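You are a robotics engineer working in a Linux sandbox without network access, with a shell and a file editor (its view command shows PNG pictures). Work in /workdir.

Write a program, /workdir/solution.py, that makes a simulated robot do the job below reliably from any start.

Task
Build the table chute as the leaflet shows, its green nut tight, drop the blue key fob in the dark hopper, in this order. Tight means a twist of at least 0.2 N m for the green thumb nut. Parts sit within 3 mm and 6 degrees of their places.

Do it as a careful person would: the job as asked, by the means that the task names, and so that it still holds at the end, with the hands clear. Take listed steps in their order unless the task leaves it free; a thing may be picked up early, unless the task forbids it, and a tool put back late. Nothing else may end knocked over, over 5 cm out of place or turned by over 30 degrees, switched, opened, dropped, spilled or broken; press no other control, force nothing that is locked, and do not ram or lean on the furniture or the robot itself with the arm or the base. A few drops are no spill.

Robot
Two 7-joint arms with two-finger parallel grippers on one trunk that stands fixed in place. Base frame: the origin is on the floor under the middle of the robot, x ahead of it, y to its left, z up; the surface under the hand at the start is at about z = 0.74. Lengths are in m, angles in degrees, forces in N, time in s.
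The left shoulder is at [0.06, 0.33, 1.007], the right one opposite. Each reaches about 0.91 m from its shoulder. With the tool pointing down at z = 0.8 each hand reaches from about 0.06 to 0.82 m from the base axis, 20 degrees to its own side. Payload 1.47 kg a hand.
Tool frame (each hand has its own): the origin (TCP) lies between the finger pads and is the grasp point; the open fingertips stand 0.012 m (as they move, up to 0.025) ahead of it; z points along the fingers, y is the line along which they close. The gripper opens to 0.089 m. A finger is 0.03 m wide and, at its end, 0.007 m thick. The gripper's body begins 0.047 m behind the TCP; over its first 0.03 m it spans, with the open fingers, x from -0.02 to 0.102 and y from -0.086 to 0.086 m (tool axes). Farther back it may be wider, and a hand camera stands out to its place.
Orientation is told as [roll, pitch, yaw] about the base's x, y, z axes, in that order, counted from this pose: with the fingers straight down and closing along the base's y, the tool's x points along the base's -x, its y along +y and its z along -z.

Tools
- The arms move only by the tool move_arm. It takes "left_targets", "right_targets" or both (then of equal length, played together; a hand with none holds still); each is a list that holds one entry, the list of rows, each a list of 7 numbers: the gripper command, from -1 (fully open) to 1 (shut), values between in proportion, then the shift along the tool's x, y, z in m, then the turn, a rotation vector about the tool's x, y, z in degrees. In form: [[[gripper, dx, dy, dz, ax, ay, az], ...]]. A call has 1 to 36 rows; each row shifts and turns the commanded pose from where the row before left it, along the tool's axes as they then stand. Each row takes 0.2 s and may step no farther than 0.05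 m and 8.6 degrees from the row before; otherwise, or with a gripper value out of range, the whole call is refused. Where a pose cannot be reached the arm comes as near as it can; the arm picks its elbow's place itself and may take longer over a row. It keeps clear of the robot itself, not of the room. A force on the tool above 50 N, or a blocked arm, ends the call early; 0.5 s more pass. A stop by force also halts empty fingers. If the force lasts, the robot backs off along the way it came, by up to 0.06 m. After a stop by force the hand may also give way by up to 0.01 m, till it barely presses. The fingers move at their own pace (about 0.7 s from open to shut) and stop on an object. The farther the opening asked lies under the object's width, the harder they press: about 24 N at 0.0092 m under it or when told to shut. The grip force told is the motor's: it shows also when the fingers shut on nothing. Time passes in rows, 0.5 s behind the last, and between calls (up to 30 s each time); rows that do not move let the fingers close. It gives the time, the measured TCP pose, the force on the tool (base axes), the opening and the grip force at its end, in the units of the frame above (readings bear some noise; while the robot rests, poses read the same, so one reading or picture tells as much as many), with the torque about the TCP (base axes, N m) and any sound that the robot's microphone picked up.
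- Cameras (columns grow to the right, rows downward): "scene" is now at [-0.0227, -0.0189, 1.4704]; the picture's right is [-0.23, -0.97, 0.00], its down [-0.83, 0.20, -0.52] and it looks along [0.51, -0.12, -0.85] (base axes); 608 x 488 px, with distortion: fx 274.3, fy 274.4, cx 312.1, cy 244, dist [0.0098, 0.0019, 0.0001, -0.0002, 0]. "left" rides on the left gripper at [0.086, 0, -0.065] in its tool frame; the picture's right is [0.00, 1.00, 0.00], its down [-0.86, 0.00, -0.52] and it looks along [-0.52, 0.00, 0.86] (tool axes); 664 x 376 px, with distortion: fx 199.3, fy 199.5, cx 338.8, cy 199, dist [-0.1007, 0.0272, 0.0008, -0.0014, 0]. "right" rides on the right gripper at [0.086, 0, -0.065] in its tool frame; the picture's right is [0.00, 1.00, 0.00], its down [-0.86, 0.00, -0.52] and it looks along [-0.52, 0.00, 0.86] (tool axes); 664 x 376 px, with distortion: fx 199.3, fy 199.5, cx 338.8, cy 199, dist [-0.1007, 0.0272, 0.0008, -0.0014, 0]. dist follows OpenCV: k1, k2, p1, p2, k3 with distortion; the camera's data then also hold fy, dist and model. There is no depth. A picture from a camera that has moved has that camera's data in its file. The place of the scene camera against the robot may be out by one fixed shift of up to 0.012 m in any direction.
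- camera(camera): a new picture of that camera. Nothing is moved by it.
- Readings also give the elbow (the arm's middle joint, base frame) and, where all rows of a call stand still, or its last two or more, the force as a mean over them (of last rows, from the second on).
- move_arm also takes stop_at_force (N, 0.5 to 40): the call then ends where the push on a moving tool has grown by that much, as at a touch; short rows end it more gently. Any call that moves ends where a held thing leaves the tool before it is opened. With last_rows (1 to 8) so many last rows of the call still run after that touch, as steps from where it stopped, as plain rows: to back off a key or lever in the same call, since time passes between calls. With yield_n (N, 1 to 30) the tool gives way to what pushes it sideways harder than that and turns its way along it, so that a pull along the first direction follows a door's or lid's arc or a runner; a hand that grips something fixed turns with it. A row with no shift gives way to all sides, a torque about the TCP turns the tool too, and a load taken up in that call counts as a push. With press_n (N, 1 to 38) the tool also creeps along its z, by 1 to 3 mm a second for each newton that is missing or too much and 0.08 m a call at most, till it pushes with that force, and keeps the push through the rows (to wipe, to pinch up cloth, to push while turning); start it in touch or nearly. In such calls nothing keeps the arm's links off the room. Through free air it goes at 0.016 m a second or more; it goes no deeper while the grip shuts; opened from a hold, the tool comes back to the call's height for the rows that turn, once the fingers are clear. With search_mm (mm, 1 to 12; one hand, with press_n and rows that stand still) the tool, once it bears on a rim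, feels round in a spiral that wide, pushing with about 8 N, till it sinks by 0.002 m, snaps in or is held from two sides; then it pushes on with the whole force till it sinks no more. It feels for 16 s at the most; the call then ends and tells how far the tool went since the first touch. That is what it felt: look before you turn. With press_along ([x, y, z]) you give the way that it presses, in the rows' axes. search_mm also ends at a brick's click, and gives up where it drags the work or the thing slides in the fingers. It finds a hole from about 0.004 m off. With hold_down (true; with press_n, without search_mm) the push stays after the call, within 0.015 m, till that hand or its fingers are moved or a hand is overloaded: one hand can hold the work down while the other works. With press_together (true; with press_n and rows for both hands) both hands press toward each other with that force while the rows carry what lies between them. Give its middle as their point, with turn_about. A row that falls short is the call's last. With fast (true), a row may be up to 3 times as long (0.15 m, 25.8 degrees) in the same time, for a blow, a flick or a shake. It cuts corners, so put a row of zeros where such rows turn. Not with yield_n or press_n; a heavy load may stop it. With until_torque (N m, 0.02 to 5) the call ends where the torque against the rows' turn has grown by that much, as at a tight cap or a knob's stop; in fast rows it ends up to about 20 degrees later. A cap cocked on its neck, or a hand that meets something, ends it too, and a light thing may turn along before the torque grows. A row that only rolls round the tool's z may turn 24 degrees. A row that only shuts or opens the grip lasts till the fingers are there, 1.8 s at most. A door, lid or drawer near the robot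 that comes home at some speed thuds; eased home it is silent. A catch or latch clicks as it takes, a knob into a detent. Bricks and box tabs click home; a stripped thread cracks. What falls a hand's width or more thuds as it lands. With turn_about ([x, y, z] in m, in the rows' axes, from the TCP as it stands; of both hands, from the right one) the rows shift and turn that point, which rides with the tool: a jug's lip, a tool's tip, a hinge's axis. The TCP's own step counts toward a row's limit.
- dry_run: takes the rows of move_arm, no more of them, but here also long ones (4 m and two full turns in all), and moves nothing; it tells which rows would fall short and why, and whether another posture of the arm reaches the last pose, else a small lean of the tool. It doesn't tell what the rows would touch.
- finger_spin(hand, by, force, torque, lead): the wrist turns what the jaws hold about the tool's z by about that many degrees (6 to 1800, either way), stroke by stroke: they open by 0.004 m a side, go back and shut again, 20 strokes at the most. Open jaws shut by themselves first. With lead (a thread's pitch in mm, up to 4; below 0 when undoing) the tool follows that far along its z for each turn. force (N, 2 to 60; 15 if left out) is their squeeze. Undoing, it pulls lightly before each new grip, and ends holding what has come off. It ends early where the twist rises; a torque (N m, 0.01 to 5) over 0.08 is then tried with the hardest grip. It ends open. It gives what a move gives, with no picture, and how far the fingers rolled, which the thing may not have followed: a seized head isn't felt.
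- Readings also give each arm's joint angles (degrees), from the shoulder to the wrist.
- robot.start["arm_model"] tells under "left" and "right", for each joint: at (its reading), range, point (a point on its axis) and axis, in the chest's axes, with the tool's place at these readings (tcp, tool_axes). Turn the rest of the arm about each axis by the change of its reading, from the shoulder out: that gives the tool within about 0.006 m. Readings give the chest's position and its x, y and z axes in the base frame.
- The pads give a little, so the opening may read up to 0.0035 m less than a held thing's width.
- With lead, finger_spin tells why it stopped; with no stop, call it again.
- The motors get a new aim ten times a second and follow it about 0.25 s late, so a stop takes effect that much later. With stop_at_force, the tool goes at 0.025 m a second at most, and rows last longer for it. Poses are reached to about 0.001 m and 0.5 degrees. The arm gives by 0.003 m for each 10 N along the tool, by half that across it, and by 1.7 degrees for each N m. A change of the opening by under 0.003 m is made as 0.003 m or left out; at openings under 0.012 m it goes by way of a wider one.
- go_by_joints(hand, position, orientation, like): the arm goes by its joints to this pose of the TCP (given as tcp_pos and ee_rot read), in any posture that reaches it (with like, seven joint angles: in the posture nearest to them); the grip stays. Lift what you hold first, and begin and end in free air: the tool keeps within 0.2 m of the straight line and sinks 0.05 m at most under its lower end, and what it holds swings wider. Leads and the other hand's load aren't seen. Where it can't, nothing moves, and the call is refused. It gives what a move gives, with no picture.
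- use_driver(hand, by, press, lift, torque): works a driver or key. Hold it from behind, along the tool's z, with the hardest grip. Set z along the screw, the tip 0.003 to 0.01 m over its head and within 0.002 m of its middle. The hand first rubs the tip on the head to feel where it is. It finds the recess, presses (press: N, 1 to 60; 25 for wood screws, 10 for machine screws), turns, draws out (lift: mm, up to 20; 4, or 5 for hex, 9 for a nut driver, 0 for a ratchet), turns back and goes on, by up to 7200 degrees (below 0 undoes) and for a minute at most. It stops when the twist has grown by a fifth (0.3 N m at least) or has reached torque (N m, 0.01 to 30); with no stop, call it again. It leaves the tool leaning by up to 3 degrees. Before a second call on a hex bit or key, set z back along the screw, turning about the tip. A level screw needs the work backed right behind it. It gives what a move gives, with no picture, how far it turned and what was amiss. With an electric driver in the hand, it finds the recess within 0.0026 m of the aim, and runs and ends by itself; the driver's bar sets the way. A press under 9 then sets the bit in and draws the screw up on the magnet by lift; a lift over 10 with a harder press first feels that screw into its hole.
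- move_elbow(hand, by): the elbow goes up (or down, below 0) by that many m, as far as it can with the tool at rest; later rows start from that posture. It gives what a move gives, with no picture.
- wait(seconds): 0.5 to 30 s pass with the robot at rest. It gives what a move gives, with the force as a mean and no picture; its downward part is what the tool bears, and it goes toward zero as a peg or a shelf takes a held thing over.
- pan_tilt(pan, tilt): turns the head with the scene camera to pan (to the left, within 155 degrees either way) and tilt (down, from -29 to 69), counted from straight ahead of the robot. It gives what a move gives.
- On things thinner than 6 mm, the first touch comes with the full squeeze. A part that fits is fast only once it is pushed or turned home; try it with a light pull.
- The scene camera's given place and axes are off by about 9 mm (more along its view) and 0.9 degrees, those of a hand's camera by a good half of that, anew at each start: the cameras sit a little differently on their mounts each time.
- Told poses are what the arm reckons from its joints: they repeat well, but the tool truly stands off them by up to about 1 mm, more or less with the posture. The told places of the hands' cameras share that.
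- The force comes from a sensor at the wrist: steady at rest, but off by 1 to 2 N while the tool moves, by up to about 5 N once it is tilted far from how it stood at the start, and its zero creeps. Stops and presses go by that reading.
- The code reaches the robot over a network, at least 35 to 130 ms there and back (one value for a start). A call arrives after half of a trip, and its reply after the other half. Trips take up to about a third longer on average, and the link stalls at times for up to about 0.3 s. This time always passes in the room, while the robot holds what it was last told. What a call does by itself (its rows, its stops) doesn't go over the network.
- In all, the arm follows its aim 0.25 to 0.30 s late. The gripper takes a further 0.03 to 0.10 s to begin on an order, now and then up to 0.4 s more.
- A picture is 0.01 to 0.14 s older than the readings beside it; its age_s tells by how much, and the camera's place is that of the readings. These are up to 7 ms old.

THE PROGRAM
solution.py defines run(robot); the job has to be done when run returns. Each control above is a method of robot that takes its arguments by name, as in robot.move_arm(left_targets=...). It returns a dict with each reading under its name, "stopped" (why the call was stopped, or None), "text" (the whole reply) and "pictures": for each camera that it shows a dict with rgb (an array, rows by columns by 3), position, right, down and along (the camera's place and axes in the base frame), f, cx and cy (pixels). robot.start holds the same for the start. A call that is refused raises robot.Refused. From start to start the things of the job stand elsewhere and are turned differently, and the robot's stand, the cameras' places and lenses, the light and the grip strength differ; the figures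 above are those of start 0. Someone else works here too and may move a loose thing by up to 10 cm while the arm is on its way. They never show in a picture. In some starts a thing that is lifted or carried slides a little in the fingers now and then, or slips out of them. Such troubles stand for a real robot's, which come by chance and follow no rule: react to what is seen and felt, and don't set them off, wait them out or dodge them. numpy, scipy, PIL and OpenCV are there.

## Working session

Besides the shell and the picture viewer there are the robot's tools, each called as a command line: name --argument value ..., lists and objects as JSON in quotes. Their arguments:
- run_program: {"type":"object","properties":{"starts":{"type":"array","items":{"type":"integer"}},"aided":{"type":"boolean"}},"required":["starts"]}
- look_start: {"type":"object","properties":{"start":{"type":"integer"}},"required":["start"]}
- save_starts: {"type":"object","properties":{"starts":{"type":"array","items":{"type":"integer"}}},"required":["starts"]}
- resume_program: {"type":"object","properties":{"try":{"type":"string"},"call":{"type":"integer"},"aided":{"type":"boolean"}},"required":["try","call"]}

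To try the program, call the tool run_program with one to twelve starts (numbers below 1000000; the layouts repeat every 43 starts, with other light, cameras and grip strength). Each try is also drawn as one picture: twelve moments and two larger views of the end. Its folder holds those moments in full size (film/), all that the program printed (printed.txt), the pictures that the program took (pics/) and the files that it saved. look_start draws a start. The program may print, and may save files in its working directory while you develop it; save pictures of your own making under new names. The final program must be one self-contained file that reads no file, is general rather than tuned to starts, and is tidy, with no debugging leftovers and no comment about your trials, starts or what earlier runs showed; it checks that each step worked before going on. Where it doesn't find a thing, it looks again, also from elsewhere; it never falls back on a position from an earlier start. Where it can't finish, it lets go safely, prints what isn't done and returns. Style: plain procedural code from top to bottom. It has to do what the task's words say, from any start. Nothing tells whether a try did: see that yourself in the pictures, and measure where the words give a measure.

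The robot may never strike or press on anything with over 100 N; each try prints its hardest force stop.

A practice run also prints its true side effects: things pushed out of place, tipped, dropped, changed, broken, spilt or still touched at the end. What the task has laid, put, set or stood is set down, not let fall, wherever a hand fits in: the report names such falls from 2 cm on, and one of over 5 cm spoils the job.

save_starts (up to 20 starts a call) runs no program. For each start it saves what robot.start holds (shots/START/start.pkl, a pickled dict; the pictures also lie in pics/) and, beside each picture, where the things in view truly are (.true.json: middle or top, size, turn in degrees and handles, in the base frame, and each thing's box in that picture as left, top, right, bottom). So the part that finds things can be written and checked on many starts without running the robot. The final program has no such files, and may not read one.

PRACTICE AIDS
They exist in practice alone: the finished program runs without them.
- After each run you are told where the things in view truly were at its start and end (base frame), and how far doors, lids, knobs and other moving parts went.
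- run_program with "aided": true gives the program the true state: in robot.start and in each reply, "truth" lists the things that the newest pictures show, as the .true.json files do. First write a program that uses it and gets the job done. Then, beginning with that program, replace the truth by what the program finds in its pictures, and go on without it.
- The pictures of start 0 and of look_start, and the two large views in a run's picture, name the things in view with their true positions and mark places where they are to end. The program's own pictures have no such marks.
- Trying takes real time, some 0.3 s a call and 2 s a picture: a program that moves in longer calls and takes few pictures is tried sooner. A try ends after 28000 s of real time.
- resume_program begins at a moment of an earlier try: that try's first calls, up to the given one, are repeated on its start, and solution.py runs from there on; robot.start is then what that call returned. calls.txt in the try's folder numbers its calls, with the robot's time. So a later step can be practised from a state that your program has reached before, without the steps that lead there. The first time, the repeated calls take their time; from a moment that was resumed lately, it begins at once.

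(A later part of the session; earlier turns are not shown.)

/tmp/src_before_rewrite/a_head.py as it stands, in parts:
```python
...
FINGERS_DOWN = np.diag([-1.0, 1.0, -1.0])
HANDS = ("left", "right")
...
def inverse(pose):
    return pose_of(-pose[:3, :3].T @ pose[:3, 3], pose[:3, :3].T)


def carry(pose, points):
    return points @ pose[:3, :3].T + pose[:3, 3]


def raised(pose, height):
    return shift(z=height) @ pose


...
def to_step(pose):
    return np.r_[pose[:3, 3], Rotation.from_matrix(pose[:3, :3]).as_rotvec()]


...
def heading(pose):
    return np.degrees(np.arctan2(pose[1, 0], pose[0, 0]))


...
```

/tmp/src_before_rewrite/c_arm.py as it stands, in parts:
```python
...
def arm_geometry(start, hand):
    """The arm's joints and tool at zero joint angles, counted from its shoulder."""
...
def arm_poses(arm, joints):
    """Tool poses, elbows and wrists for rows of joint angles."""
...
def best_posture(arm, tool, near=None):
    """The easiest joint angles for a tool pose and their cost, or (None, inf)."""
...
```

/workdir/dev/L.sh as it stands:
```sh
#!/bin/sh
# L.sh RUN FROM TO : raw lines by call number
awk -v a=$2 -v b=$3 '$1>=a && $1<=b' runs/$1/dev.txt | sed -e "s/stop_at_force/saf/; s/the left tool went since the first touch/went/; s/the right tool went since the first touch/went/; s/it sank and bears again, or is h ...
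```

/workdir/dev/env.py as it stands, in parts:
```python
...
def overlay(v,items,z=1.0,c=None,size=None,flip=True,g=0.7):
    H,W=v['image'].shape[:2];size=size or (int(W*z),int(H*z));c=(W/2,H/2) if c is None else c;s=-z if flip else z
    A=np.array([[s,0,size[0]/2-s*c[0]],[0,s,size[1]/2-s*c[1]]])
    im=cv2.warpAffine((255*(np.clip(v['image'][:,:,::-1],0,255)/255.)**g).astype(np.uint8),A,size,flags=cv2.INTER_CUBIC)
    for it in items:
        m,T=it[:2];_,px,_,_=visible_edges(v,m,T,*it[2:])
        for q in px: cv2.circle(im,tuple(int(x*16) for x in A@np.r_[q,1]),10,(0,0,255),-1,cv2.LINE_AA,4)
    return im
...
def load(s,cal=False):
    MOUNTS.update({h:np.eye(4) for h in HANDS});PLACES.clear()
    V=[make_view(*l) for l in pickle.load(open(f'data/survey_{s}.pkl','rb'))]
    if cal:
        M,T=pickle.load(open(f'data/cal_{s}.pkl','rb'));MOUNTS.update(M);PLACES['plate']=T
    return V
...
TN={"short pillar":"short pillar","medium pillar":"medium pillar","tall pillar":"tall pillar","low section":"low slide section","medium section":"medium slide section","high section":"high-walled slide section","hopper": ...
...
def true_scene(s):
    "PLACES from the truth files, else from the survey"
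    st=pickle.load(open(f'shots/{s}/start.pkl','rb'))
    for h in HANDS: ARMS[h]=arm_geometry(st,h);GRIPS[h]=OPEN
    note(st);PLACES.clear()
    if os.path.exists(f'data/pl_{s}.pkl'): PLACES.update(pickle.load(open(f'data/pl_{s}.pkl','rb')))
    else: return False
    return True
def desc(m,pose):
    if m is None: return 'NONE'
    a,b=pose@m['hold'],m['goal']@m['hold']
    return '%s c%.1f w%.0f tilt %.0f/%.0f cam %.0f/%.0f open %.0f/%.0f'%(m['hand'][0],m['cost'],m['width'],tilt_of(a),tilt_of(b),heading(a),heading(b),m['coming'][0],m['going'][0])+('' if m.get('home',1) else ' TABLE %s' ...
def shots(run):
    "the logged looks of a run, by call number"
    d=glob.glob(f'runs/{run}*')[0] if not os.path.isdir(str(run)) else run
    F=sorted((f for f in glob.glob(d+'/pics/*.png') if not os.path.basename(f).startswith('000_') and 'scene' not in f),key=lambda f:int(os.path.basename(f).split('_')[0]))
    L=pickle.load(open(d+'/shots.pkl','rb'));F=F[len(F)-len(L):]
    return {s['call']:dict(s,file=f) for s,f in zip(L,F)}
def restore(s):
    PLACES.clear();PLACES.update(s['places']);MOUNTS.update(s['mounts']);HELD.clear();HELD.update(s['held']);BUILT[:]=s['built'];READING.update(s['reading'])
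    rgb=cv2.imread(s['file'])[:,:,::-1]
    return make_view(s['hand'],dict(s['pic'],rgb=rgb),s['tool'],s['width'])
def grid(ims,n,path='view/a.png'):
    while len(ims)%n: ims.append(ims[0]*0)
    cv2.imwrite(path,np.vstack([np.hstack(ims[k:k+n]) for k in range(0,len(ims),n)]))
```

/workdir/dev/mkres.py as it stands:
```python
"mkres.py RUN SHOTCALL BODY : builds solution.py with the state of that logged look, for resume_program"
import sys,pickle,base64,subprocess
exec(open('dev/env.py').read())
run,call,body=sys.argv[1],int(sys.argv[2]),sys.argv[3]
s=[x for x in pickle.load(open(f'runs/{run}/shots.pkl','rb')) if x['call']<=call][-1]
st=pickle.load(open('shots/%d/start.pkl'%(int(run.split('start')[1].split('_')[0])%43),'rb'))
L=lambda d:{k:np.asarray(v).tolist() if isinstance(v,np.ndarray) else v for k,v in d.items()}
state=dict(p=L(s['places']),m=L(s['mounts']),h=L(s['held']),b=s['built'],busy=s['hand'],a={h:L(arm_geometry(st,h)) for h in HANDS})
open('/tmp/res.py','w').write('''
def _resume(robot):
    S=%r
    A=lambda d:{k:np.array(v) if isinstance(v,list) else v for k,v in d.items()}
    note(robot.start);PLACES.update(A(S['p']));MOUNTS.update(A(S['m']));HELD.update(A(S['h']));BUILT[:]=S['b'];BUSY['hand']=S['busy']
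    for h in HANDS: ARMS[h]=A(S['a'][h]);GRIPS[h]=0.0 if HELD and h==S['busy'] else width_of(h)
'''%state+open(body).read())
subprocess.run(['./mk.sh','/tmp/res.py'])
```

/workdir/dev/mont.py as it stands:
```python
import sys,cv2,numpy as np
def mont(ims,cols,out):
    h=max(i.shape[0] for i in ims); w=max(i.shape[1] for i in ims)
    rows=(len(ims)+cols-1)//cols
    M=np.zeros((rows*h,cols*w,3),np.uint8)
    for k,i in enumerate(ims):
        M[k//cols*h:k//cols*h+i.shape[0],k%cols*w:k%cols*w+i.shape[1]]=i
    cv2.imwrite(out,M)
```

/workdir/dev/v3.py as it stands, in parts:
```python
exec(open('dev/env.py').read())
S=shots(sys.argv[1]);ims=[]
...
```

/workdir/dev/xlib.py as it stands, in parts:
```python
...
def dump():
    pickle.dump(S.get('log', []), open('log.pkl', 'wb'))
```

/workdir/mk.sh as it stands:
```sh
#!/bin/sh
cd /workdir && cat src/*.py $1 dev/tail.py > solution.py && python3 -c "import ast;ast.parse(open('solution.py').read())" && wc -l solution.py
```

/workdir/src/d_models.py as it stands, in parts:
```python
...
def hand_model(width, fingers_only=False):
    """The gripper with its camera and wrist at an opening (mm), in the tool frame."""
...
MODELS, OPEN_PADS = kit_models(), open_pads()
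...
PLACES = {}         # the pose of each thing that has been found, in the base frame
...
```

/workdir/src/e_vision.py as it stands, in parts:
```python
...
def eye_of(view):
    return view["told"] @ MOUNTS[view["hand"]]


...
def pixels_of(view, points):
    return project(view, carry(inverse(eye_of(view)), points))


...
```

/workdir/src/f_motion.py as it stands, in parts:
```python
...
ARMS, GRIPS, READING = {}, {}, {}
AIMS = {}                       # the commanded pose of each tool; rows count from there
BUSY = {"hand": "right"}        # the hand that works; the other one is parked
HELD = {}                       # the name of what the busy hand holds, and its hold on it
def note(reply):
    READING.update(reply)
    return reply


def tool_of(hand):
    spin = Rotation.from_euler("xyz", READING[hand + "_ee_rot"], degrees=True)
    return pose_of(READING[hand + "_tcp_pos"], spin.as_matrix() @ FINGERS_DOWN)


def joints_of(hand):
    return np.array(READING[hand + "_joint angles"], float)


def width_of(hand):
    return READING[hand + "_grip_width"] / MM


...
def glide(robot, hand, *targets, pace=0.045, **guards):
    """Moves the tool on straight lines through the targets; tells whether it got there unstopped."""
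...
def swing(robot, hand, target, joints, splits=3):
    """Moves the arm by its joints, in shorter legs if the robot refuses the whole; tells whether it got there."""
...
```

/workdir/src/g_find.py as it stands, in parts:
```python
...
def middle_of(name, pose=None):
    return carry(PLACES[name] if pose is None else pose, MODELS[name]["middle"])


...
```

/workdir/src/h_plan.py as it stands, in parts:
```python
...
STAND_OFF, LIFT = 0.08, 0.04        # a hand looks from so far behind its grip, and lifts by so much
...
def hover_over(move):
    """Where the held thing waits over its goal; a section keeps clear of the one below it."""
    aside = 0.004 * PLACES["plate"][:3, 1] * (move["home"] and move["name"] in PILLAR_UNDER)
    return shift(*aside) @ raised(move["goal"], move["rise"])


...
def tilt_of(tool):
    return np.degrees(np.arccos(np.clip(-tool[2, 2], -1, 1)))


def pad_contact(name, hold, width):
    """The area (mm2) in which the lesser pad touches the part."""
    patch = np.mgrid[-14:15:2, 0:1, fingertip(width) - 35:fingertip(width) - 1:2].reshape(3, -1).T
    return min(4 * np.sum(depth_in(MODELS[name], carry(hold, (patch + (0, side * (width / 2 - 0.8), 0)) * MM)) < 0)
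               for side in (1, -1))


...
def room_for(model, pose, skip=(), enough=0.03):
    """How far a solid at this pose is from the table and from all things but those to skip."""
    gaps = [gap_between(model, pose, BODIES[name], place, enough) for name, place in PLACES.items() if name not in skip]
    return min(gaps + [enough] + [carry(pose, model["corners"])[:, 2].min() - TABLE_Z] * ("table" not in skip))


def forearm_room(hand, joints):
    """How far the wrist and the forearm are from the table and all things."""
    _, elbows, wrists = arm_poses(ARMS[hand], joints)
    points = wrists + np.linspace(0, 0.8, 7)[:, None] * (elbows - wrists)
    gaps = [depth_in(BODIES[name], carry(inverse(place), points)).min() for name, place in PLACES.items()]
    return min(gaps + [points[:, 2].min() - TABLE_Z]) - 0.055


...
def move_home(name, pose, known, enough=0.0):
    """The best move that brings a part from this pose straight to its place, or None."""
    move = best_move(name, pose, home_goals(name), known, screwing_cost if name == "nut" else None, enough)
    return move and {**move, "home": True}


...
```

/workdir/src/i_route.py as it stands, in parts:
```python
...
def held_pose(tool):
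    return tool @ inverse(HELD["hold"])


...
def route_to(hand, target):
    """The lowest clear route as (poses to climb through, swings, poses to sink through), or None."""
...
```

run_program --starts '[0,1,3]' --aided true

```text
start 0: the program ran to its end; ended at 944 s after 464 calls; force stops 0; side effects: none; picture: runs/016_start0/film.png
truly, at the start (base frame, m): short pillar middle [0.64, -0.029, 0.773], turned -172.0 degrees; low slide section middle [0.41, 0.066, 0.774], turned -104.0 degrees; medium pillar middle [0.566, 0.216, 0.797], turned -105.0 degrees; medium slide section middle [0.424, 0.231, 0.777], turned -56.0 degrees; tall pillar middle [0.582, 0.274, 0.818], turned -105.0 degrees; high-walled slide section middle [0.285, 0.005, 0.781], turned -28.0 degrees; dark hopper middle [0.401, -0.534, 0.762], turned 5.0 degrees; green sign middle [0.282, -0.47, 0.763], turned -92.0 degrees; orange dish guard middle [0.289, -0.225, 0.745], turned 165.0 degrees; green thumb nut middle [0.316, -0.61, 0.747], turned -75.0 degrees; blue key fob middle [0.289, -0.327, 0.755], turned -92.0 degrees; dark hopper top [0.403, -0.562, 0.754], turned 5.0 degrees; clear dish middle [0.44, -0.266, 0.772], turned -90.0 degrees; print board middle [0.285, -0.402, 0.751], turned -92.0 degrees
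truly, at the end (base frame, m): short pillar middle [0.44, -0.171, 0.781], turned -180.0 degrees; low slide section middle [0.441, -0.178, 0.834], turned -90.0 degrees; medium pillar middle [0.44, -0.104, 0.799], turned -90.0 degrees; medium slide section middle [0.44, -0.111, 0.873], turned -90.0 degrees; tall pillar middle [0.44, -0.037, 0.82], turned 90.0 degrees; high-walled slide section middle [0.44, -0.042, 0.92], turned -89.0 degrees; dark hopper middle [0.469, -0.038, 0.984], turned -90.0 degrees; green sign middle [0.392, -0.104, 0.765], turned 90.0 degrees; orange dish guard middle [0.44, -0.346, 0.793], turned 180.0 degrees; green thumb nut middle [0.522, -0.038, 0.983], turned -14.0 degrees; blue key fob middle [0.409, -0.232, 0.756], turned 178.0 degrees; dark hopper top [0.44, -0.038, 0.976], turned -90.0 degrees; print board middle [0.287, -0.402, 0.751], turned -94.0 degrees

start 1: the program ran to its end; ended at 1414 s after 755 calls; force stops 0; side effects: none; picture: runs/016_start1/film.png
truly, at the start (base frame, m): short pillar middle [0.395, 0.341, 0.773], turned -100.0 degrees; low slide section middle [0.493, 0.265, 0.774], turned -67.0 degrees; medium pillar middle [0.663, 0.375, 0.797], turned -122.0 degrees; medium slide section middle [0.518, 0.395, 0.777], turned -82.0 degrees; tall pillar middle [0.694, 0.426, 0.818], turned -122.0 degrees; high-walled slide section middle [0.309, 0.38, 0.781], turned -176.0 degrees; dark hopper middle [0.578, -0.239, 0.762], turned 169.0 degrees; green sign middle [0.315, -0.225, 0.763], turned -92.0 degrees; orange dish guard middle [0.382, 0.086, 0.749], turned 51.0 degrees; green thumb nut middle [0.607, -0.129, 0.747], turned 19.0 degrees; blue key fob middle [0.319, -0.082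, 0.755], turned -92.0 degrees; dark hopper top [0.583, -0.212, 0.754], turned 169.0 degrees; print board middle [0.317, -0.157, 0.751], turned -92.0 degrees; clear dish middle [0.49, -0.066, 0.772], turned -90.0 degrees
truly, at the end (base frame, m): short pillar middle [0.49, 0.029, 0.781], turned 0.0 degrees; low slide section middle [0.49, 0.023, 0.834], turned -90.0 degrees; medium pillar middle [0.49, 0.096, 0.799], turned -90.0 degrees; medium slide section middle [0.49, 0.089, 0.873], turned -90.0 degrees; tall pillar middle [0.49, 0.163, 0.82], turned 90.0 degrees; high-walled slide section middle [0.49, 0.158, 0.92], turned -90.0 degrees; dark hopper middle [0.518, 0.162, 0.984], turned -90.0 degrees; green sign middle [0.351, 0.06, 0.742], turned 143.0 degrees; orange dish guard middle [0.49, -0.146, 0.793], turned 180.0 degrees; green thumb nut middle [0.572, 0.162, 0.983], turned -104.0 degrees; blue key fob middle [0.32, -0.082, 0.755], turned -92.0 degrees; dark hopper top [0.49, 0.162, 0.976], turned -90.0 degrees
Not done: sign, fob

start 3: the program ran to its end; ended at 609 s after 304 calls; force stops 0; side effects: none; picture: runs/016_start3/film.png
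truly, at the start (base frame, m): short pillar middle [0.428, 0.217, 0.773], turned -148.0 degrees; low slide section middle [0.452, 0.306, 0.774], turned -95.0 degrees; medium pillar middle [0.673, 0.384, 0.797], turned -58.0 degrees; medium slide section middle [0.491, 0.43, 0.777], turned -117.0 degrees; tall pillar middle [0.641, 0.435, 0.818], turned -58.0 degrees; high-walled slide section middle [0.63, 0.153, 0.781], turned 98.0 degrees; dark hopper middle [0.622, -0.305, 0.762], turned 7.0 degrees; green sign middle [0.336, -0.196, 0.763], turned -95.0 degrees; orange dish guard middle [0.455, -0.215, 0.749], turned -151.0 degrees; green thumb nut middle [0.463, -0.361, 0.747], turned -103.0 degrees; blue key fob middle [0.347, -0.054, 0.755], turned -95.0 degrees; dark hopper top [0.625, -0.333, 0.754], turned 7.0 degrees; print board middle [0.341, -0.129, 0.751], turned -95.0 degrees; clear dish middle [0.49, -0.066, 0.772], turned -90.0 degrees
truly, at the end (base frame, m): short pillar middle [0.49, 0.029, 0.781], turned -180.0 degrees; low slide section middle [0.491, 0.022, 0.834], turned -90.0 degrees; medium pillar middle [0.49, 0.096, 0.799], turned -90.0 degrees; medium slide section middle [0.49, 0.089, 0.873], turned -90.0 degrees; tall pillar middle [0.49, 0.163, 0.82], turned 90.0 degrees; high-walled slide section middle [0.658, 0.123, 0.787], turned 100.0 degrees; dark hopper middle [0.622, -0.305, 0.762], turned 7.0 degrees; green sign middle [0.336, -0.196, 0.763], turned -95.0 degrees; orange dish guard middle [0.455, -0.215, 0.749], turned -151.0 degrees; green thumb nut middle [0.463, -0.361, 0.747], turned -103.0 degrees; blue key fob middle [0.347, -0.054, 0.755], turned -95.0 degrees; dark hopper top [0.625, -0.333, 0.754], turned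 7.0 degrees
Not done: high section, hopper, nut, guard, sign, fob
```

```bash
cd /workdir; python3 dev/sum.py 016
```

```text
016_start0 calls 464 t 944.3 aim 1.2 0.4 1.7 1.8 3.0 3.3! 1.0 2.2 3.4 1.1! 0.6! 0.2 nut True M0.33
  187 = feel_home False seated-aim [ 0.9 -3.2 14.2] seated-global [ 1.1 -3. 14.2]
  188 = goal_for_held <high section left c3.1 w56 tilt 0/0 cam -0/-90 open 76/76>
  322 #SLID orange dish guard [-1.2 -0.8 -2.4] gravity [-0.9 0. 0.5] tilt 81 1
  324 #MOVED orange dish guard [0.441, -0.345, 0.793] 180.0 -> [0.441, -0.344, 0.796] 180.0 2
  325 #MOVED orange dish guard [0.441, -0.344, 0.796] 180.0 -> [0.44, -0.346, 0.793] 180.0 0
  327 = next_move <sign right c9.0 w5 tilt 10/10 cam -93/135 open 25/25> TABLE [265.4 13.7 740. ] cpu17
  334 #MOVED blue key fob [0.289, -0.327, 0.755] -92.0 -> [0.292, -0.327, 0.755] -94.0 90
  347 = put again
  362 = has_slid True held[ 4.5 0. 9.8 0. 7.5 -0. ]
  362 = goal_for_held <sign right c2.2 w60 tilt 27/27 cam -90/-180 open 80/80>
  365 = has_slid True held[ 5.3 0.2 4.6 -0. 8.9 -0. ]
  368 = feel_home False seated-aim [ 0.7 0.9 -6.5] seated-global [ 1.5 1.9 -6.5]
  369 = goal_for_held <sign right c6.5 w60 tilt 36/36 cam -90/-180 open 80/80>
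  372 = has_slid True held[ 8.9 -0. 13.5 0. -0.9 -0. ]
  372 = goal_for_held <sign right c3.0 w60 tilt 36/36 cam -90/-180 open 80/80>
  381 = feel_home False seated-aim [ 0.4 0.5 -23.5] seated-global [ 1.4 1. -23.5]
  382 = goal_for_held <sign right c6.0 w60 tilt 36/36 cam -90/-180 open 80/80>
  385 = has_slid True held[ 8.8 -0.1 7.2 0. 6.1 0. ]
  385 = goal_for_held <sign right c1.6 w60 tilt 42/42 cam -90/90 open 80/80> TABLE [265.4 13.7 740. ]
  390 = has_slid True held[-22.4 0. 6.2 -0. -25.3 0. ]
  394 #MOVED green sign [0.265, 0.022, 0.792] 180.0 -> [0.25, 0.022, 0.757] 179.0 4
  395 = put again cpu2
  401 = follow False sup 0.21
  401 = take lost
  ...
  410 = search_for True cpu1
  436 = follow False sup 0.38
  436 = take lost
  445 = search_for True
016_start1 calls 755 t 1414.0 aim 1.0! 0.8! 0.6! 0.2 0.6 1.5 1.5 2.1 2.2 0.6 2.6 nut True M0.31
  61 = feel_home False seated-aim [-0. 1. 4.3] seated-global [-0.2 1.5 4.3]
  62 = goal_for_held <short pillar left c1.2 w20 tilt 0/0 cam -90/90 open 40/40>
  72 = feel_home False seated-aim [-0.4 0.7 4.1] seated-global [-0.2 1. 4.1]
  73 = goal_for_held <short pillar left c3.9 w20 tilt 0/0 cam -90/-90 open 40/40>
  83 = feel_home False seated-aim [0.2 0.6 3.9] seated-global [0.4 1. 3.9]
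  84 = goal_for_held <short pillar left c0.1 w20 tilt 0/0 cam -90/-135 open 40/40> TABLE [329.5 13.6 740. ]
  94 = put again cpu3
  193 #MOVED medium slide section [0.518, 0.395, 0.777] -82.0 -> [0.541, 0.456, 0.777] -88.0 0
  194 = follow False sup 0.04
  194 = take lost
  203 = search_for True cpu1
  237 #SLID high-walled slide section [163.2 21.2 164.4] gravity [0.2 0. 1. ] tilt 0 0
  237 .go_by_joints l dt2.7 dq107 off16 [ 473.6 206.8 1005.8] F [-0.1 -1.6 1.3] w0.0 stopped: the held thing left the tool {heard: thud, stopped (left h
  238 #SLID high-walled slide section [-3.1 -0.6 -0.8] gravity [0.2 0. 1. ] tilt 0 0
  238 = put lost
  249 = search_for True cpu3
  284 #SLID dark hopper [-0.2 -0.2 2.5] gravity [-0.3 0. 0.9] tilt 0 2
  290 #SLID dark hopper [ 1.4 -0.2 -2. ] gravity [-0.3 0. 0.9] tilt 2 0
  312 #SLID green thumb nut [ 0.1 -0.8 -3.9] gravity [-0.3 -0. 0.9] tilt 0 2
  633 #SLID orange dish guard [-0.5 -1.4 2.2] gravity [0.3 0.6 0.8] tilt 76 54
  638 = has_slid True held[-0.5 -0.4 1.5 0. -3.1 -0. ]
  638 = goal_for_held <guard right c4.4 w58 tilt 67/67 cam -90/-90 open 78/78>
  647 #MOVED orange dish guard [0.49, -0.147, 0.793] -180.0 -> [0.49, -0.147, 0.796] -180.0 2
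  648 #MOVED orange dish guard [0.49, -0.147, 0.796] -180.0 -> [0.49, -0.146, 0.793] 180.0 0
  ...
  739 #SLID green sign [-4. 3. -2.6] gravity [ 0.3 -0. 0.9] tilt 90 90
  739 = put lost
  752 = search_for True cpu2
  752 = next_move None cpu4
016_start3 calls 304 t 608.8 aim 1.8 2.5 2.4 1.5 2.2 
  89 #MOVED medium pillar [0.488, 0.098, 0.8] -90.0 -> [0.49, 0.096, 0.799] -90.0 0
  121 #MOVED low slide section [0.452, 0.306, 0.774] -95.0 -> [0.515, 0.291, 0.774] -93.0 0
  122 = follow False sup 0.09
  122 = take lost
  132 = search_for True cpu1
  192 #SLID high-walled slide section [-68.3 24.4 187. ] gravity [-0.2 0. 1. ] tilt 0 55
  192 .move_arm l 7 [ 632.9 130.3 1017.1] F [ 0.2 -0.1 0.6] w0.0 row 5: the held thing left the tool
  193 = put lost
  204 = find_again False cpu9
  241 = find_again False cpu23
  303 = find_again False cpu19
  303 = search_for False cpu55
```

```bash
cd /workdir && ./dev/L.sh 016_start1 44 62 160; grep -E "next_move" runs/016_start1/dev.txt | awk '{$2="";print}' | cut -c1-130; ./dev/L.sh 016_start1 690 755 160 | grep -vE "^ ?[0-9]+ [0-9.]+ (gj|.look|mv)"
```

```text
 44 106.1 .look left 
 44 106.1 = follow True short pillar[ 0.1 -0.1 0. 0. 0. -0.1] sup 0.76 
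 45 106.1 mv l 3 {saf: 5} [394. 339.8 834.7] F [0.2 0.1 0.3] w39.2 
 46 108.7 .look left 
 46 108.7 = follow True short pillar[ 0.2 0.1 0. 0. 0. -2.2] sup 0.76 
 47 108.7 mv l 3 {saf: 5} [394.5 339.9 794.1] F [0.2 0.1 0.3] w39.2 
 48 111.3 mv l 1 [394.4 339.9 794.1] F [0.1 0. 0.6] w20.0 
 49 112.6 mv l 2 {saf: 15} [394.3 340.3 834.1] F [ 0. 0.3 -0.2] w20.0 
 50 115.0 mv l 1 [394.2 340.3 833.9] F [ 0. 0.1 -0.2] w20.0 
 50 115.9 = take held 
 50 115.9 put <short pillar left c1.3 w20 tilt 0/0 cam -90/-90 open 40/40>
 51 115.9 mv l 4 [393.7 340.5 953.6] F [ 0.1 0.1 -0.3] w20.0 
 52 117.6 gj l dt1.8 dq40 off1 [489.1 27.6 951.8] F [ 0. 0.3 -0.2] w20.0 
 53 119.4 mv l 3 [489.7 28.8 872.1] F [ 0. 0.2 -0.2] w20.0 
 54 120.7 mv l 2 {saf: 6} [489.4 28.5 832. ] F [ 0.4 0.3 -0.1] w20.0 
 55 123.1 mv l 1 [489.5 28.5 832.2] F [0.3 0.3 0. ] w20.0 
 56 124.0 .look left held err [0.6 0.5 4.1] yaw -180.0 tilt 2
 56 124.0 = has_slid False held[ 0.3 0.2 -0. 0. 0. -0. ] 
 56 124.0 = plate_offset [-0.2 0.6 0. ] y-0 
 57 124.0 mv l 2 {saf: 4} [489.6 29.5 826.3] F [ 0.3 0.1 -0.1] w20.0 
 58 125.5 mv l 11 {saf: 4} [489.9 29.8 824.2] F [0. 0.7 0.6] w20.0 row 3: touch 
 59 126.7 mv l 5 {press_n: 7} [489.9 30. 811.5] F [0.5 2.8 0.3] w20.0 
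 60 128.3 mv l 5 {press_n: 12, search_mm: 3} [488.4 30.9 806.8] F [0.8 0.4 0.8] w20.0 row 5: sank {went: [-0.0017, 0.0008, 0.0003]}
 61 137.4 mv l 5 {press_n: 14} [488.9 30.6 806.4] F [-4.3 3.8 13.4] w20.0 
 61 139.1 = feel_home False seated-aim [-0. 1. 4.3] seated-global [-0.2 1.5 4.3] 
 62 139.1 mv l 2 {saf: 15} [488. 30.7 833.2] F [ 0.2 0. -0.4] w20.0 
 62 141.3 = goal_for_held <short pillar left c1.2 w20 tilt 0/0 cam -90/90 open 40/40> 
41  = next_move <short pillar left c1.3 w20 tilt 0/0 cam -10/-90 open 40/40> cpu4
94  = next_move <short pillar right c1.6 w20 tilt 0/0 cam 45/-90 open 40/40> cpu6
118  = next_move <medium pillar left c0.6 w20 tilt 0/0 cam -119/-90 open 40/40> cpu2
141  = next_move <tall pillar left c0.6 w20 tilt 0/0 cam -33/180 open 40/40> cpu2
163  = next_move <low section left c0.3 w56 tilt 0/0 cam 113/90 open 76/76> cpu2
188  = next_move <medium section left c0.3 w56 tilt 0/0 cam 98/90 open 76/76> cpu2
203  = next_move <medium section left c0.3 w56 tilt 0/0 cam 92/90 open 76/76> cpu2
225  = next_move <high section left c0.7 w56 tilt 10/10 cam 4/90 open 76/76> cpu2
249  = next_move <high section left c0.3 w56 tilt 0/0 cam 67/90 open 76/76> cpu2
272  = next_move <hopper right c3.0 w32 tilt 20/20 cam -101/0 open 52/52> cpu2
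295  = next_move <nut right c7.8 w27 tilt 20/20 cam 163/45 open 47/47> cpu9
620  = next_move <guard right c8.1 w58 tilt 8/70 cam 141/-90 open 78/78> cpu101
650  = next_move <sign left c5.8 w60 tilt 20/20 cam 178/-180 open 80/80> cpu6
656  = next_move <sign left c8.4 w5 tilt 0/0 cam -92/-180 open 25/25> TABLE [329.5 73.6 740. ] cpu43
674  = next_move <sign right c4.8 w60 tilt 20/20 cam 90/-180 open 80/80> cpu4
703  = next_move <sign left c8.4 w5 tilt 0/0 cam -134/-0 open 25/25> TABLE [329.5 73.6 740. ] cpu42
724  = next_move <sign right c4.8 w60 tilt 20/20 cam 90/-180 open 80/80> cpu5
752  = next_move None cpu4
 691 1264.5 = park True 
 703 1281.8 = follow True print board[-0.1 1. -0. -0. 0. -0.7] sup 0.77 
 703 1281.8 = find_again True cpu1
 703 1281.8 = search_for True cpu1
 703 1281.8 = in_the_way None cpu12
 703 1281.8 = next_move <sign left c8.4 w5 tilt 0/0 cam -134/-0 open 25/25> TABLE [329.5 73.6 740. ] cpu42
 703 1281.8 take <sign left c8.4 w5 tilt 0/0 cam -134/-0 open 25/25> TABLE [329.5 73.6 740. ]
 709 1323.8 = follow True sign[-0.3 -0.1 -0. -0. -0. 0.5] sup 0.91 
 711 1326.4 = follow True sign[ 0.5 0.2 -0. -0. -0. -0.3] sup 0.85 
 715 1333.4 = take held 
 715 1333.4 put <sign left c8.4 w5 tilt 0/0 cam -180/-0 open 25/25> TABLE [329.5 73.6 740. ]
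 719 1340.5 = has_slid False held[-0.4 0.2 -0. 0. -0. 0. ] 
 724 1350.0 = put again 
 724 1350.0 = next_move <sign right c4.8 w60 tilt 20/20 cam 90/-180 open 80/80> cpu5
 724 1350.0 take <sign right c4.8 w60 tilt 20/20 cam 90/-180 open 80/80>
 726 1359.7 = park True 
 731 1368.8 = follow True sign[ 1.1 -1.3 -0. -0. -0. -0.1] sup 0.90 
 733 1371.5 = follow True sign[ 0.3 0.4 -0. -0. -0. 0. ] sup 0.77 
 737 1379.2 = take held 
 737 1379.2 put <sign right c4.8 w60 tilt 20/20 cam -90/-180 open 80/80>
 738 1379.2 #SLID green sign [ 75. -42.7 124.6] gravity [ 0.3 -0. 0.9] tilt 0 90
 739 1381.5 #SLID green sign [-4. 3. -2.6] gravity [ 0.3 -0. 0.9] tilt 90 90
 739 1382.3 = put lost 
 739 1382.3 search_for sign
 741 1386.6 = park True 
 752 1402.2 = follow True print board[ 0.1 0.3 -0. 0. 0. -0. ] sup 0.79 
 752 1402.2 = find_again True cpu2
 752 1402.2 = search_for True cpu2
 752 1402.2 = in_the_way None cpu3
 752 1402.2 = next_move None cpu4
 755 1414.0 = park True 
```

```bash
cd /workdir && cat dev/v3.py; cat > dev/v6.py <<'E'
"v6.py RUN CALL... : looks with the model of the held thing (or of NAME=...) laid over"
exec(open('dev/env.py').read())
S=shots(sys.argv[1]);ims=[];name=os.environ.get('NAME');z=float(os.environ.get('Z',2))
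for c in map(int,sys.argv[2:]):
    v=restore(S[c]);n=name or HELD['name'];P=held_pose(v['tool']) if HELD.get('name')==n else PLACES[n]
    ctr=pixels_of(v,middle_of(n,P)[None])[0]
    items=[(MODELS[n],P,[(hand_model(v['width'],True),v['tool'])],True)] if not os.environ.get('BARE') else []
    im=overlay(v,items,z,ctr,(330,300));cv2.putText(im,str(c),(5,18),0,.6,(255,255,0),1);ims.append(im)
grid(ims,min(len(ims),4))
E
python3 dev/v6.py 016_start0 341 362 365 372; ./dev/L.sh 016_start0 333 365 170 | grep -E "look|has_slid"
```

```text
exec(open('dev/env.py').read())
S=shots(sys.argv[1]);ims=[]
for c in map(int,sys.argv[2:]):
    s=S[c];v=restore(s);f=[(hand_model(v['width'],True),v['tool'])]
    it=[(MODELS[HELD['name']],held_pose(v['tool']),f,True)] if HELD else [(MODELS[n],p,blockers_for(n)) for n,p in PLACES.items() if n not in('leaflet','plate')]
    ims+=[overlay(v,[],2.2,(338,200),(480,480),False),overlay(v,it,2.2,(338,200),(480,480),False)]
grid(ims,4)
 342 737.2 .look right held err [ 0.5 -0.6 -0.2] yaw 135.0 tilt 0
 342 737.2 = has_slid False held[-0.5 0.1 -0. 0. 0. 0. ] 
 350 754.1 .look right 
 352 756.6 .look right 
 362 774.5 .look right held err [ 2. 0.3 -0.1] yaw -90.0 tilt 0
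 362 774.5 = has_slid True held[ 4.5 0. 9.8 0. 7.5 -0. ] 
 365 776.7 .look right held err [ 1.8 -0.1 -10.6] yaw -90.0 tilt 7
 365 776.7 = has_slid True held[ 5.3 0.2 4.6 -0. 8.9 -0. ] Traceback (most recent call last):
  File "/workdir/dev/v6.py", line 5, in <module>
    v=restore(S[c]);n=name or HELD['name'];P=held_pose(v['tool']) if HELD.get('name')==n else PLACES[n]
              ~^^^
KeyError: 341
```

```bash
cd /workdir && ./dev/L.sh 016_start1 650 690 150 | grep -vE "\.look (left|right) $|follow True" | head -60; ./dev/L.sh 016_start1 734 739 220; python3 dev/v6.py 016_start0 342 362 365 372
```

```text
 650 1150.1 = sits_home True sup 0.90 
 650 1150.1 = put home 
 650 1150.1 = next_move <sign left c5.8 w60 tilt 20/20 cam 178/-180 open 80/80> cpu6
 650 1150.1 take <sign left c5.8 w60 tilt 20/20 cam 178/-180 open 80/80>
 651 1150.1 gj r dt9.9 dq121 off1 [ 270. -550.6 1129.9] F [-0.1 -0.5 0.2] w78.0 
 651 1160.0 = park True 
 652 1160.0 mv l 1 [ 270. 550.4 1130.2] F [-0.2 -0.3 0. ] w79.9 
 653 1160.8 mv l 4 [ 269.8 550.1 1250.5] F [-0.1 0. 0.2] w79.9 
 654 1162.4 gj l dt2.9 dq107 off7 [ 471.4 236.4 1260.5] F [-0.1 -0.1 0.4] w79.9 
 655 1165.3 gj l dt2.9 dq106 off5 [ 252.5 -172.4 1235.2] F [-0.2 -0.3 0.2] w79.9 
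 656 1168.2 mv l 10 [ 273.6 -224.3 1022.2] F [-0.2 0. 0.2] w79.9 {left hand out of reach, approached as far as the arm can: row 6 (row 6: the arm woul
 656 1170.2 = take again 
 656 1170.2 = in_the_way None cpu14
 656 1170.2 = next_move <sign left c8.4 w5 tilt 0/0 cam -92/-180 open 25/25> TABLE [329.5 73.6 740. ] cpu43
 656 1170.2 take <sign left c8.4 w5 tilt 0/0 cam -92/-180 open 25/25> TABLE [329.5 73.6 740. ]
 657 1170.2 mv l 1 [ 273.5 -224.5 1022.1] F [-0.4 0. 0.1] w24.3 
 658 1201.5 gj l dt2.4 dq73 off1 [ 315.2 -225.8 868.1] F [ 0.1 -0.1 0.3] w24.3 
 660 1203.9 mv l 3 {saf: 5} [ 314.4 -225.9 827.6] F [-0.2 -0.3 0.3] w24.3 
 662 1206.5 mv l 3 {saf: 5} [ 314.2 -225. 788.1] F [-0.2 -0.3 0.3] w24.3 
 663 1209.1 mv l 1 [ 314.2 -225. 788.1] F [ 0. -0.4 0.5] w4.9 
 664 1210.3 mv l 2 {saf: 15} [ 314.2 -225.4 827.6] F [ 0. -0.2 0.1] w4.9 
 665 1212.8 mv l 1 [ 314.2 -225.5 827.6] F [-0.1 -0.1 0.1] w4.9 
 665 1213.7 = take held 
 665 1213.7 put <sign left c8.4 w5 tilt 0/0 cam 0/-180 open 25/25> TABLE [329.5 73.6 740. ]
 666 1213.7 gj l dt3.1 dq108 off3 [329.7 73.9 842.2] F [-0.2 -0.6 0.2] w4.9 
 667 1216.8 mv l 2 {saf: 6} [329.8 73.8 802. ] F [ 0. -0.1 0.3] w4.9 
 668 1219.2 mv l 1 [329.9 73.8 802.1] F [-0.2 0. 0.4] w4.9 
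 669 1220.1 .look left held err [-0.1 -0.2 0.1] yaw -180.0 tilt 0
 669 1220.1 = has_slid False held[ 0.1 -0.1 0. 0. 0. -0. ] 
 670 1220.1 mv l 2 {saf: 4} [329.8 74.7 792. ] F [-0.2 -0.3 0.4] w4.9 
 671 1221.7 mv l 7 {saf: 4} [330. 73.6 782.1] F [-0.2 -0.2 0.9] w4.9 row 6: touch 
 672 1223.4 mv l 2 [330. 73.6 782.1] F [-0.2 -0.2 0.8] w4.9 
 673 1224.5 mv l 1 [330. 73.6 782.1] F [-0.3 0. 0.4] w24.8 
 674 1225.5 mv l 3 {saf: 8} [329.4 73.9 862.2] F [-0.1 -0.3 0.3] w24.8 
 674 1229.6 = put again 
 674 1229.6 = next_move <sign right c4.8 w60 tilt 20/20 cam 90/-180 open 80/80> cpu4
 674 1229.6 take <sign right c4.8 w60 tilt 20/20 cam 90/-180 open 80/80>
 675 1229.6 mv l 4 [329.6 73.1 982.7] F [-0.3 -0.4 0.2] w24.8 
 676 1235.4 gj l dt2.3 dq74 off1 [ 269.5 550.2 1130.3] F [-0.1 -0.1 0.3] w24.8 
 676 1237.7 = park True 
 677 1237.7 mv r 1 [ 270.2 -550.2 1130. ] F [ 0.2 -0.5 -0.1] w81.3 
 678 1239.1 gj r dt3.0 dq108 off2 [ 299.7 63. 1189.5] F [ 0.8 -0.9 0.1] w81.3 
 679 1242.1 mv r 9 [330. 110.4 892.2] F [ 0.5 -0.4 -0.1] w81.3 
 680 1244.5 mv r 2 {saf: 6} [330. 110.9 852.4] F [ 0.4 -0.3 -0.2] w81.3 
 682 1247.0 mv r 3 {saf: 5} [330.3 96.2 814.8] F [ 0.6 -0.3 -0.2] w81.3 
 684 1249.7 mv r 3 {saf: 5} [329.9 81.6 776.7] F [ 0.4 -0.3 -0.2] w81.3 
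 685 1252.3 mv r 1 [329.9 81.9 777.4] F [ 0.4 -0.3 -0.3] w59.9 
 686 1253.8 mv r 2 {saf: 15} [329.8 82.2 817.6] F [ 0.4 -0.5 -0.6] w59.9 
 687 1256.3 mv r 1 [329.8 82.1 817.3] F [ 0.2 -0.4 -0.4] w59.9 
 687 1257.1 = take held 
 687 1257.1 put <sign right c4.8 w60 tilt 20/20 cam -90/-180 open 80/80>
 688 1257.1 #SLID green sign [ 47.9 -11.8 112.8] gravity [ 0.3 -0. 0.9] tilt 0 0
 688 1257.1 gj r dt2.2 dq90 off43 [387.2 82.2 900.1] F [ 1.4 -1.2 3.5] w0.0 stopped: the held thing left the tool {heard: thud, stopped (right hand): 
 689 1259.3 #SLID green sign [-3.3 3. -2.6] gravity [ 0.3 -0. 0.9] tilt 0 0
 689 1259.3 mv r 1 [384.7 82.1 896.4] F [ 0.5 -0.3 -0.1] w0.0 
 689 1260.2 = put lost 
 689 1260.2 search_for sign
 690 1260.2 mv r 4 [ 382.7 83.4 1013. ] F [ 0.3 -0.4 -0.3] w0.0 
 734 1371.5 mv r 3 {saf: 5} [331.5 82.8 777.2] F [ 0.4 -0.8 -0.3] w79.9 
 735 1374.1 mv r 1 [330.4 83. 777.5] F [ 0.2 -0.6 -0.1] w59.9 
 736 1375.9 mv r 2 {saf: 15} [330.9 82.9 817.5] F [ 0.4 -0.7 -0.4] w59.9 
 737 1378.3 mv r 1 [331. 82.9 817.5] F [ 0.3 -0.6 -0.3] w59.9 
 737 1379.2 = take held 
 737 1379.2 put <sign right c4.8 w60 tilt 20/20 cam -90/-180 open 80/80>
 738 1379.2 #SLID green sign [ 75. -42.7 124.6] gravity [ 0.3 -0. 0.9] tilt 0 90
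 738 1379.2 gj r dt2.3 dq91 off40 [390.1 82.4 905.7] F [ 1.5 -1.6 3.2] w0.0 stopped: the held thing left the tool {heard: thud, stopped (right hand): the held thing left the tool; the commanded pose is now the measured o
 739 1381.5 #SLID green sign [-4. 3. -2.6] gravity [ 0.3 -0. 0.9] tilt 90 90
 739 1381.5 mv r 1 [387.4 82.6 901.4] F [ 0.4 -0.6 -0.1] w0.0 
 739 1382.3 = put lost 
 739 1382.3 search_for sign
```

View /workdir/view/a.png

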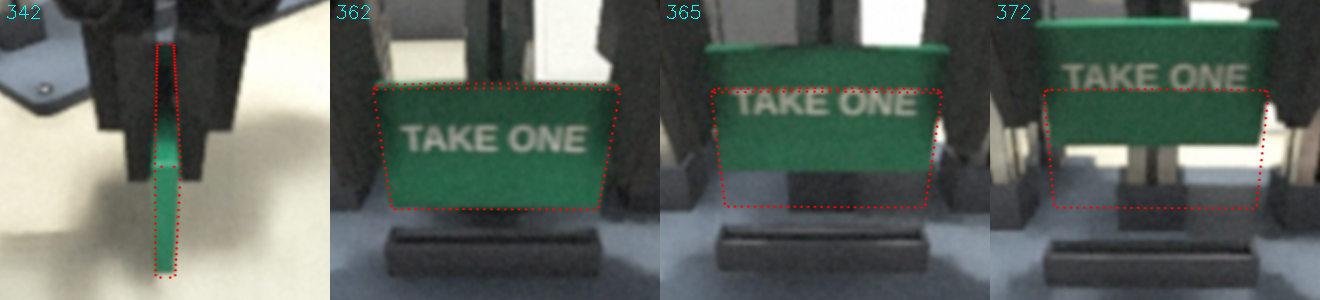

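```bash
cd /workdir && cat > dev/s3.py <<'E'
exec(open('dev/env.py').read())
true_scene(1) or None
st=pickle.load(open('shots/1/start.pkl','rb'))
for h in HANDS: ARMS[h]=arm_geometry(st,h)
S=shots('016_start1');restore(S[684]);h='right';BUSY['hand']=h
m=move_home('sign',PLACES['sign'],{});print(desc(m,PLACES['sign']))
T=raised(PLACES['sign']@m['hold'],LIFT);q=best_posture(ARMS[h],T,joints_of(h))[0]
READING[h+'_tcp_pos']=T[:3,3];READING[h+'_ee_rot']=Rotation.from_matrix(T[:3,:3]@FINGERS_DOWN).as_euler('xyz',degrees=True);READING[h+'_joint angles']=q;READING[h+'_grip_width']=.06
HELD.update(name='sign',hold=m['hold']);del PLACES['sign'];print(to_step(inverse(m['hold']))[:3]*1000,pad_contact('sign',m['hold'],60))
r=route_to(h,hover_over(m)@m['hold']);print(len(r[0]),len(r[2]),q,r[1][0][1])
path=np.linspace(q,r[1][0][1],9);P,E,W=arm_poses(ARMS[h],path)
for p,j in zip(P,path): print(p[:3,3],round(tilt_of(p)),round(heading(p)),round(room_for(hand_model(60),p,enough=.1),3),round(forearm_room(h,j),3))
E
python3 dev/s3.py; ls runs/016_start1/film; grep -n "^68[89]\|^73[89]" runs/016_start1/calls.txt; python3 - <<'E'
import pickle
for s in pickle.load(open('/workdir/runs/016_start1/shots.pkl','rb')):
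    if s['call'] in (684,695,696,697,745,746,747): print(s['call'],[(t['centre'],t['yaw'],t['tilt']) for t in s['truth'] if t['name']=='green sign'])
E
```

```text
00_0s.png
01_62s.png
02_95s.png
03_147s.png
04_228s.png
05_322s.png
06_502s.png
07_687s.png
08_893s.png
09_1043s.png
10_1222s.png
11_1414s.png
688:688 1259.3 s go_by_joints
689:689 1260.2 s move_arm
738:738 1381.5 s go_by_joints
739:739 1382.3 s move_arm
695 [([0.383, 0.073, 0.757], -134.0, 0)]
697 [([0.383, 0.073, 0.757], -134.0, 0)]
746 [([0.351, 0.06, 0.742], 143.0, 90)]Traceback (most recent call last):
  File "/workdir/dev/s3.py", line 5, in <module>
    S=shots('016_start1');restore(S[684]);h='right';BUSY['hand']=h
                                  ~^^^^^
KeyError: 684
```

```bash
cd /workdir && sed -i 's/S\[684\]/S[683]/' dev/s3.py && python3 dev/s3.py
```

```text
r c4.5 w60 tilt 20/20 cam 90/-180 open 80/80
[ 3.254  0.    38.417] 64
0 4 [ 57.49   28.263   3.905 102.958 -12.25   67.091 -22.   ] [  47.634    5.541    6.74   116.352  -22.684   48.436 -112.   ]
[0.33  0.082 0.817] 20 90 0.037 0.035
[0.343 0.083 0.833] 17 101 0.029 0.027
[0.355 0.084 0.85 ] 15 112 0.021 0.042
[0.367 0.084 0.867] 14 123 0.022 0.056
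[0.377 0.083 0.884] 13 135 0.017 0.07
[0.388 0.082 0.902] 14 146 0.015 0.083
[0.397 0.08  0.92 ] 15 157 0.016 0.095
[0.405 0.077 0.938] 17 168 0.016 0.107
[0.413 0.074 0.956] 20 -180 0.013 0.118
```

```bash
cd /workdir && cat > /tmp/b.py <<'E'
def run(robot):
    _resume(robot);h='right';AIMS[h]=tool_of(h);GRIPS[h]=0.0
    def rep(l):
        t=[x for x in READING['truth'] if 'sign' in x['name']]
        print(l,READING['stopped'],(tool_of(h)[:3,3]*1000).round(),'w%.1f'%width_of(h),t and ((carry(inverse(tool_of(h)),np.array(t[0]['centre']))*1000).round(1),t[0]['yaw'],t[0]['tilt']))
        return width_of(h)>50
    note(robot.wait(seconds=3));rep('wait')
    q0=joints_of(h);q1=np.array([47.634,5.541,6.74,116.352,-22.684,48.436,-112.])
    for T in arm_poses(ARMS[h],np.linspace(q0,q1,9))[0][1:]:
        glide(robot,h,T)
        if not rep('step'): return
    swing(robot,h,arm_poses(ARMS[h],q0)[0][0],q0)
    if not rep('back'): return
    swing(robot,h,arm_poses(ARMS[h],q1)[0][0],q1);rep('swing')
E
python3 dev/mkres.py 016_start1 683 /tmp/b.py
cat > dev/h2.py <<'E'
"collects the looks at held things whose hold is known to be right"
exec(open('dev/env.py').read())
out=[]
for run in ['010_start0','010_start1','010_start3']+[os.path.basename(d) for d in sorted(glob.glob('runs/016*'))]:
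    for c,s in shots(run).items():
        if not s['held'] or not s['truth']: continue
        n=s['held']['name'];t=[x for x in s['truth'] if x['name']==TN[n] and 'centre' in x]
        if not t: continue
        P=s['tool']@inverse(s['held']['hold']);e=(middle_of(n,P)-t[0]['centre'])*1000
        if s['tool'][2,3]>0.8 and np.linalg.norm(e)<2.6 and (n in('guard','fob') or t[0]['tilt']%90<=1) and np.linalg.norm(s['tool'][:2,3]-s['places']['plate'][:2,3]-(0,0.08))<0.25: out.append((run,c,n))
pickle.dump(out,open('data/heldlooks.pkl','wb'));print(len(out),[n[:6] for _,_,n in out])
E
python3 dev/h2.py
```

```text
1948 solution.py
55 ['short ', 'medium', 'tall p', 'low se', 'medium', 'high s', 'high s', 'hopper', 'nut', 'guard', 'sign', 'short ', 'medium', 'tall p', 'low se', 'medium', 'high s', 'hopper', 'nut', 'guard', 'short ', 'short ', 'medium', 'tall p', 'low se', 'medium', 'short ', 'medium', 'tall p', 'low se', 'medium', 'high s', 'high s', 'hopper', 'nut', 'guard', 'sign', 'sign', 'fob', 'short ', 'medium', 'tall p', 'low se', 'medium', 'high s', 'nut', 'guard', 'guard', 'sign', 'sign', 'short ', 'medium', 'tall p', 'low se', 'medium']
```

resume_program --try "016_start1" --call 687 --aided true

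```text
start 1: the program ran to its end; ended at 1265 s after 4 calls; force stops 0; side effects: none; picture: runs/017_start1/film.png
truly, at the start (base frame, m): short pillar middle [0.395, 0.341, 0.773], turned -100.0 degrees; low slide section middle [0.493, 0.265, 0.774], turned -67.0 degrees; medium pillar middle [0.663, 0.375, 0.797], turned -122.0 degrees; medium slide section middle [0.518, 0.395, 0.777], turned -82.0 degrees; tall pillar middle [0.694, 0.426, 0.818], turned -122.0 degrees; high-walled slide section middle [0.309, 0.38, 0.781], turned -176.0 degrees; dark hopper middle [0.578, -0.239, 0.762], turned 169.0 degrees; green sign middle [0.315, -0.225, 0.763], turned -92.0 degrees; orange dish guard middle [0.382, 0.086, 0.749], turned 51.0 degrees; green thumb nut middle [0.607, -0.129, 0.747], turned 19.0 degrees; blue key fob middle [0.319, -0.082, 0.755], turned -92.0 degrees; dark hopper top [0.583, -0.212, 0.754], turned 169.0 degrees; print board middle [0.317, -0.157, 0.751], turned -92.0 degrees; clear dish middle [0.49, -0.066, 0.772], turned -90.0 degrees
truly, at the end (base frame, m): short pillar middle [0.49, 0.029, 0.781], turned 0.0 degrees; low slide section middle [0.49, 0.023, 0.834], turned -90.0 degrees; medium pillar middle [0.49, 0.096, 0.799], turned -90.0 degrees; medium slide section middle [0.49, 0.089, 0.873], turned -90.0 degrees; tall pillar middle [0.49, 0.163, 0.82], turned 90.0 degrees; high-walled slide section middle [0.49, 0.158, 0.92], turned -90.0 degrees; dark hopper middle [0.518, 0.162, 0.984], turned -90.0 degrees; green sign middle [0.368, 0.075, 0.757], turned -147.0 degrees; orange dish guard middle [0.49, -0.146, 0.793], turned 180.0 degrees; green thumb nut middle [0.572, 0.162, 0.983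], turned -104.0 degrees; blue key fob middle [0.32, -0.082, 0.755], turned -92.0 degrees; dark hopper top [0.49, 0.162, 0.976], turned -90.0 degrees; clear dish middle [0.49, -0.066, 0.772], turned -90.0 degrees; print board middle [0.317, -0.157, 0.751], turned -92.0 degrees; pillar board middle [0.662, 0.375, 0.751], turned -122.0 degrees
wait None [330.  82. 817.] w59.9 (array([-1.6,  0. , 22.3]), -180.0, 0)
step None [343.  84. 833.] w59.9 (array([-0.8, -0.1, 22.5]), -169.0, 3)
step None [355.  84. 850.] w59.9 (array([-1.7,  0.4, 22.4]), -158.0, 4)
step stopped in row 3 (right hand): the held thing left the tool; the commanded pose is now the measured one [366.  84. 866.] w36.7 (array([ 19.2,  -0.6, 108.1]), -147.0, 0)
```

```bash
cd /workdir; for d in runs/016* runs/017*; do echo $d $(ls -l --time-style=+%T $d/pics | awk 'NR>1{print $6}' | sort | sed -n '1p;$p') $(stat -c %y $d/calls.txt | cut -c12-19) $(ls $d/pics/*.png | wc -l); done; ps aux --sort=-%cpu | head -4 | cut -c1-150; python3 - <<'E'
exec(open('dev/env.py').read())
S=shots('016_start3');ims=[]
for c in [c for c in S if 193<c<206][:4]:
    v=restore(S[c]);ctr=pixels_of(v,np.array([[.658,.123,.787]]))[0];ims.append(overlay(v,[],2.2,ctr,(330,300)))
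S=shots('016_start0')
for c in [c for c in S if 395<c<436]:
    t=[x for x in S[c]['truth'] if x['name']=='green sign']
    if t and len(ims)<8 and c>402:
        v=restore(S[c]);ctr=pixels_of(v,np.array([t[0]['centre']]))[0];ims.append(overlay(v,[],4,ctr,(330,300)));print(c,t[0]['yaw'],eye_of(v)[:3,3]-t[0]['centre'])
grid(ims,4)
E
```

```text
runs/016_start0 00:00:00 00:00:00 00:00:00 84
runs/016_start1 00:00:00 00:00:00 00:00:00 91
runs/016_start3 00:00:00 00:00:00 00:00:00 91
runs/017_start1 00:00:00 0
USER       PID %CPU %MEM    VSZ   RSS TTY      STAT START   TIME COMMAND
root         1  0.2  0.3  65968 13456 ?        S<Ll Dec25   0:41 /process_api --firecracker-init --addr 0.0.0.0:2024 --max-ws-buffer-size 32768 --bloc
root      5135  0.1  0.0      0     0 ?        I    00:43   0:00 [kdamond.0]
404 179.0 [0.069 0.137 0.277]
406 179.0 [ 0.166 -0.05   0.306]
408 179.0 [-0.026 -0.16   0.277]
410 179.0 [-0.138  0.018  0.277]ls: cannot access 'runs/017_start1/pics': No such file or directory
ls: cannot access 'runs/017_start1/pics/*.png': No such file or directory
```

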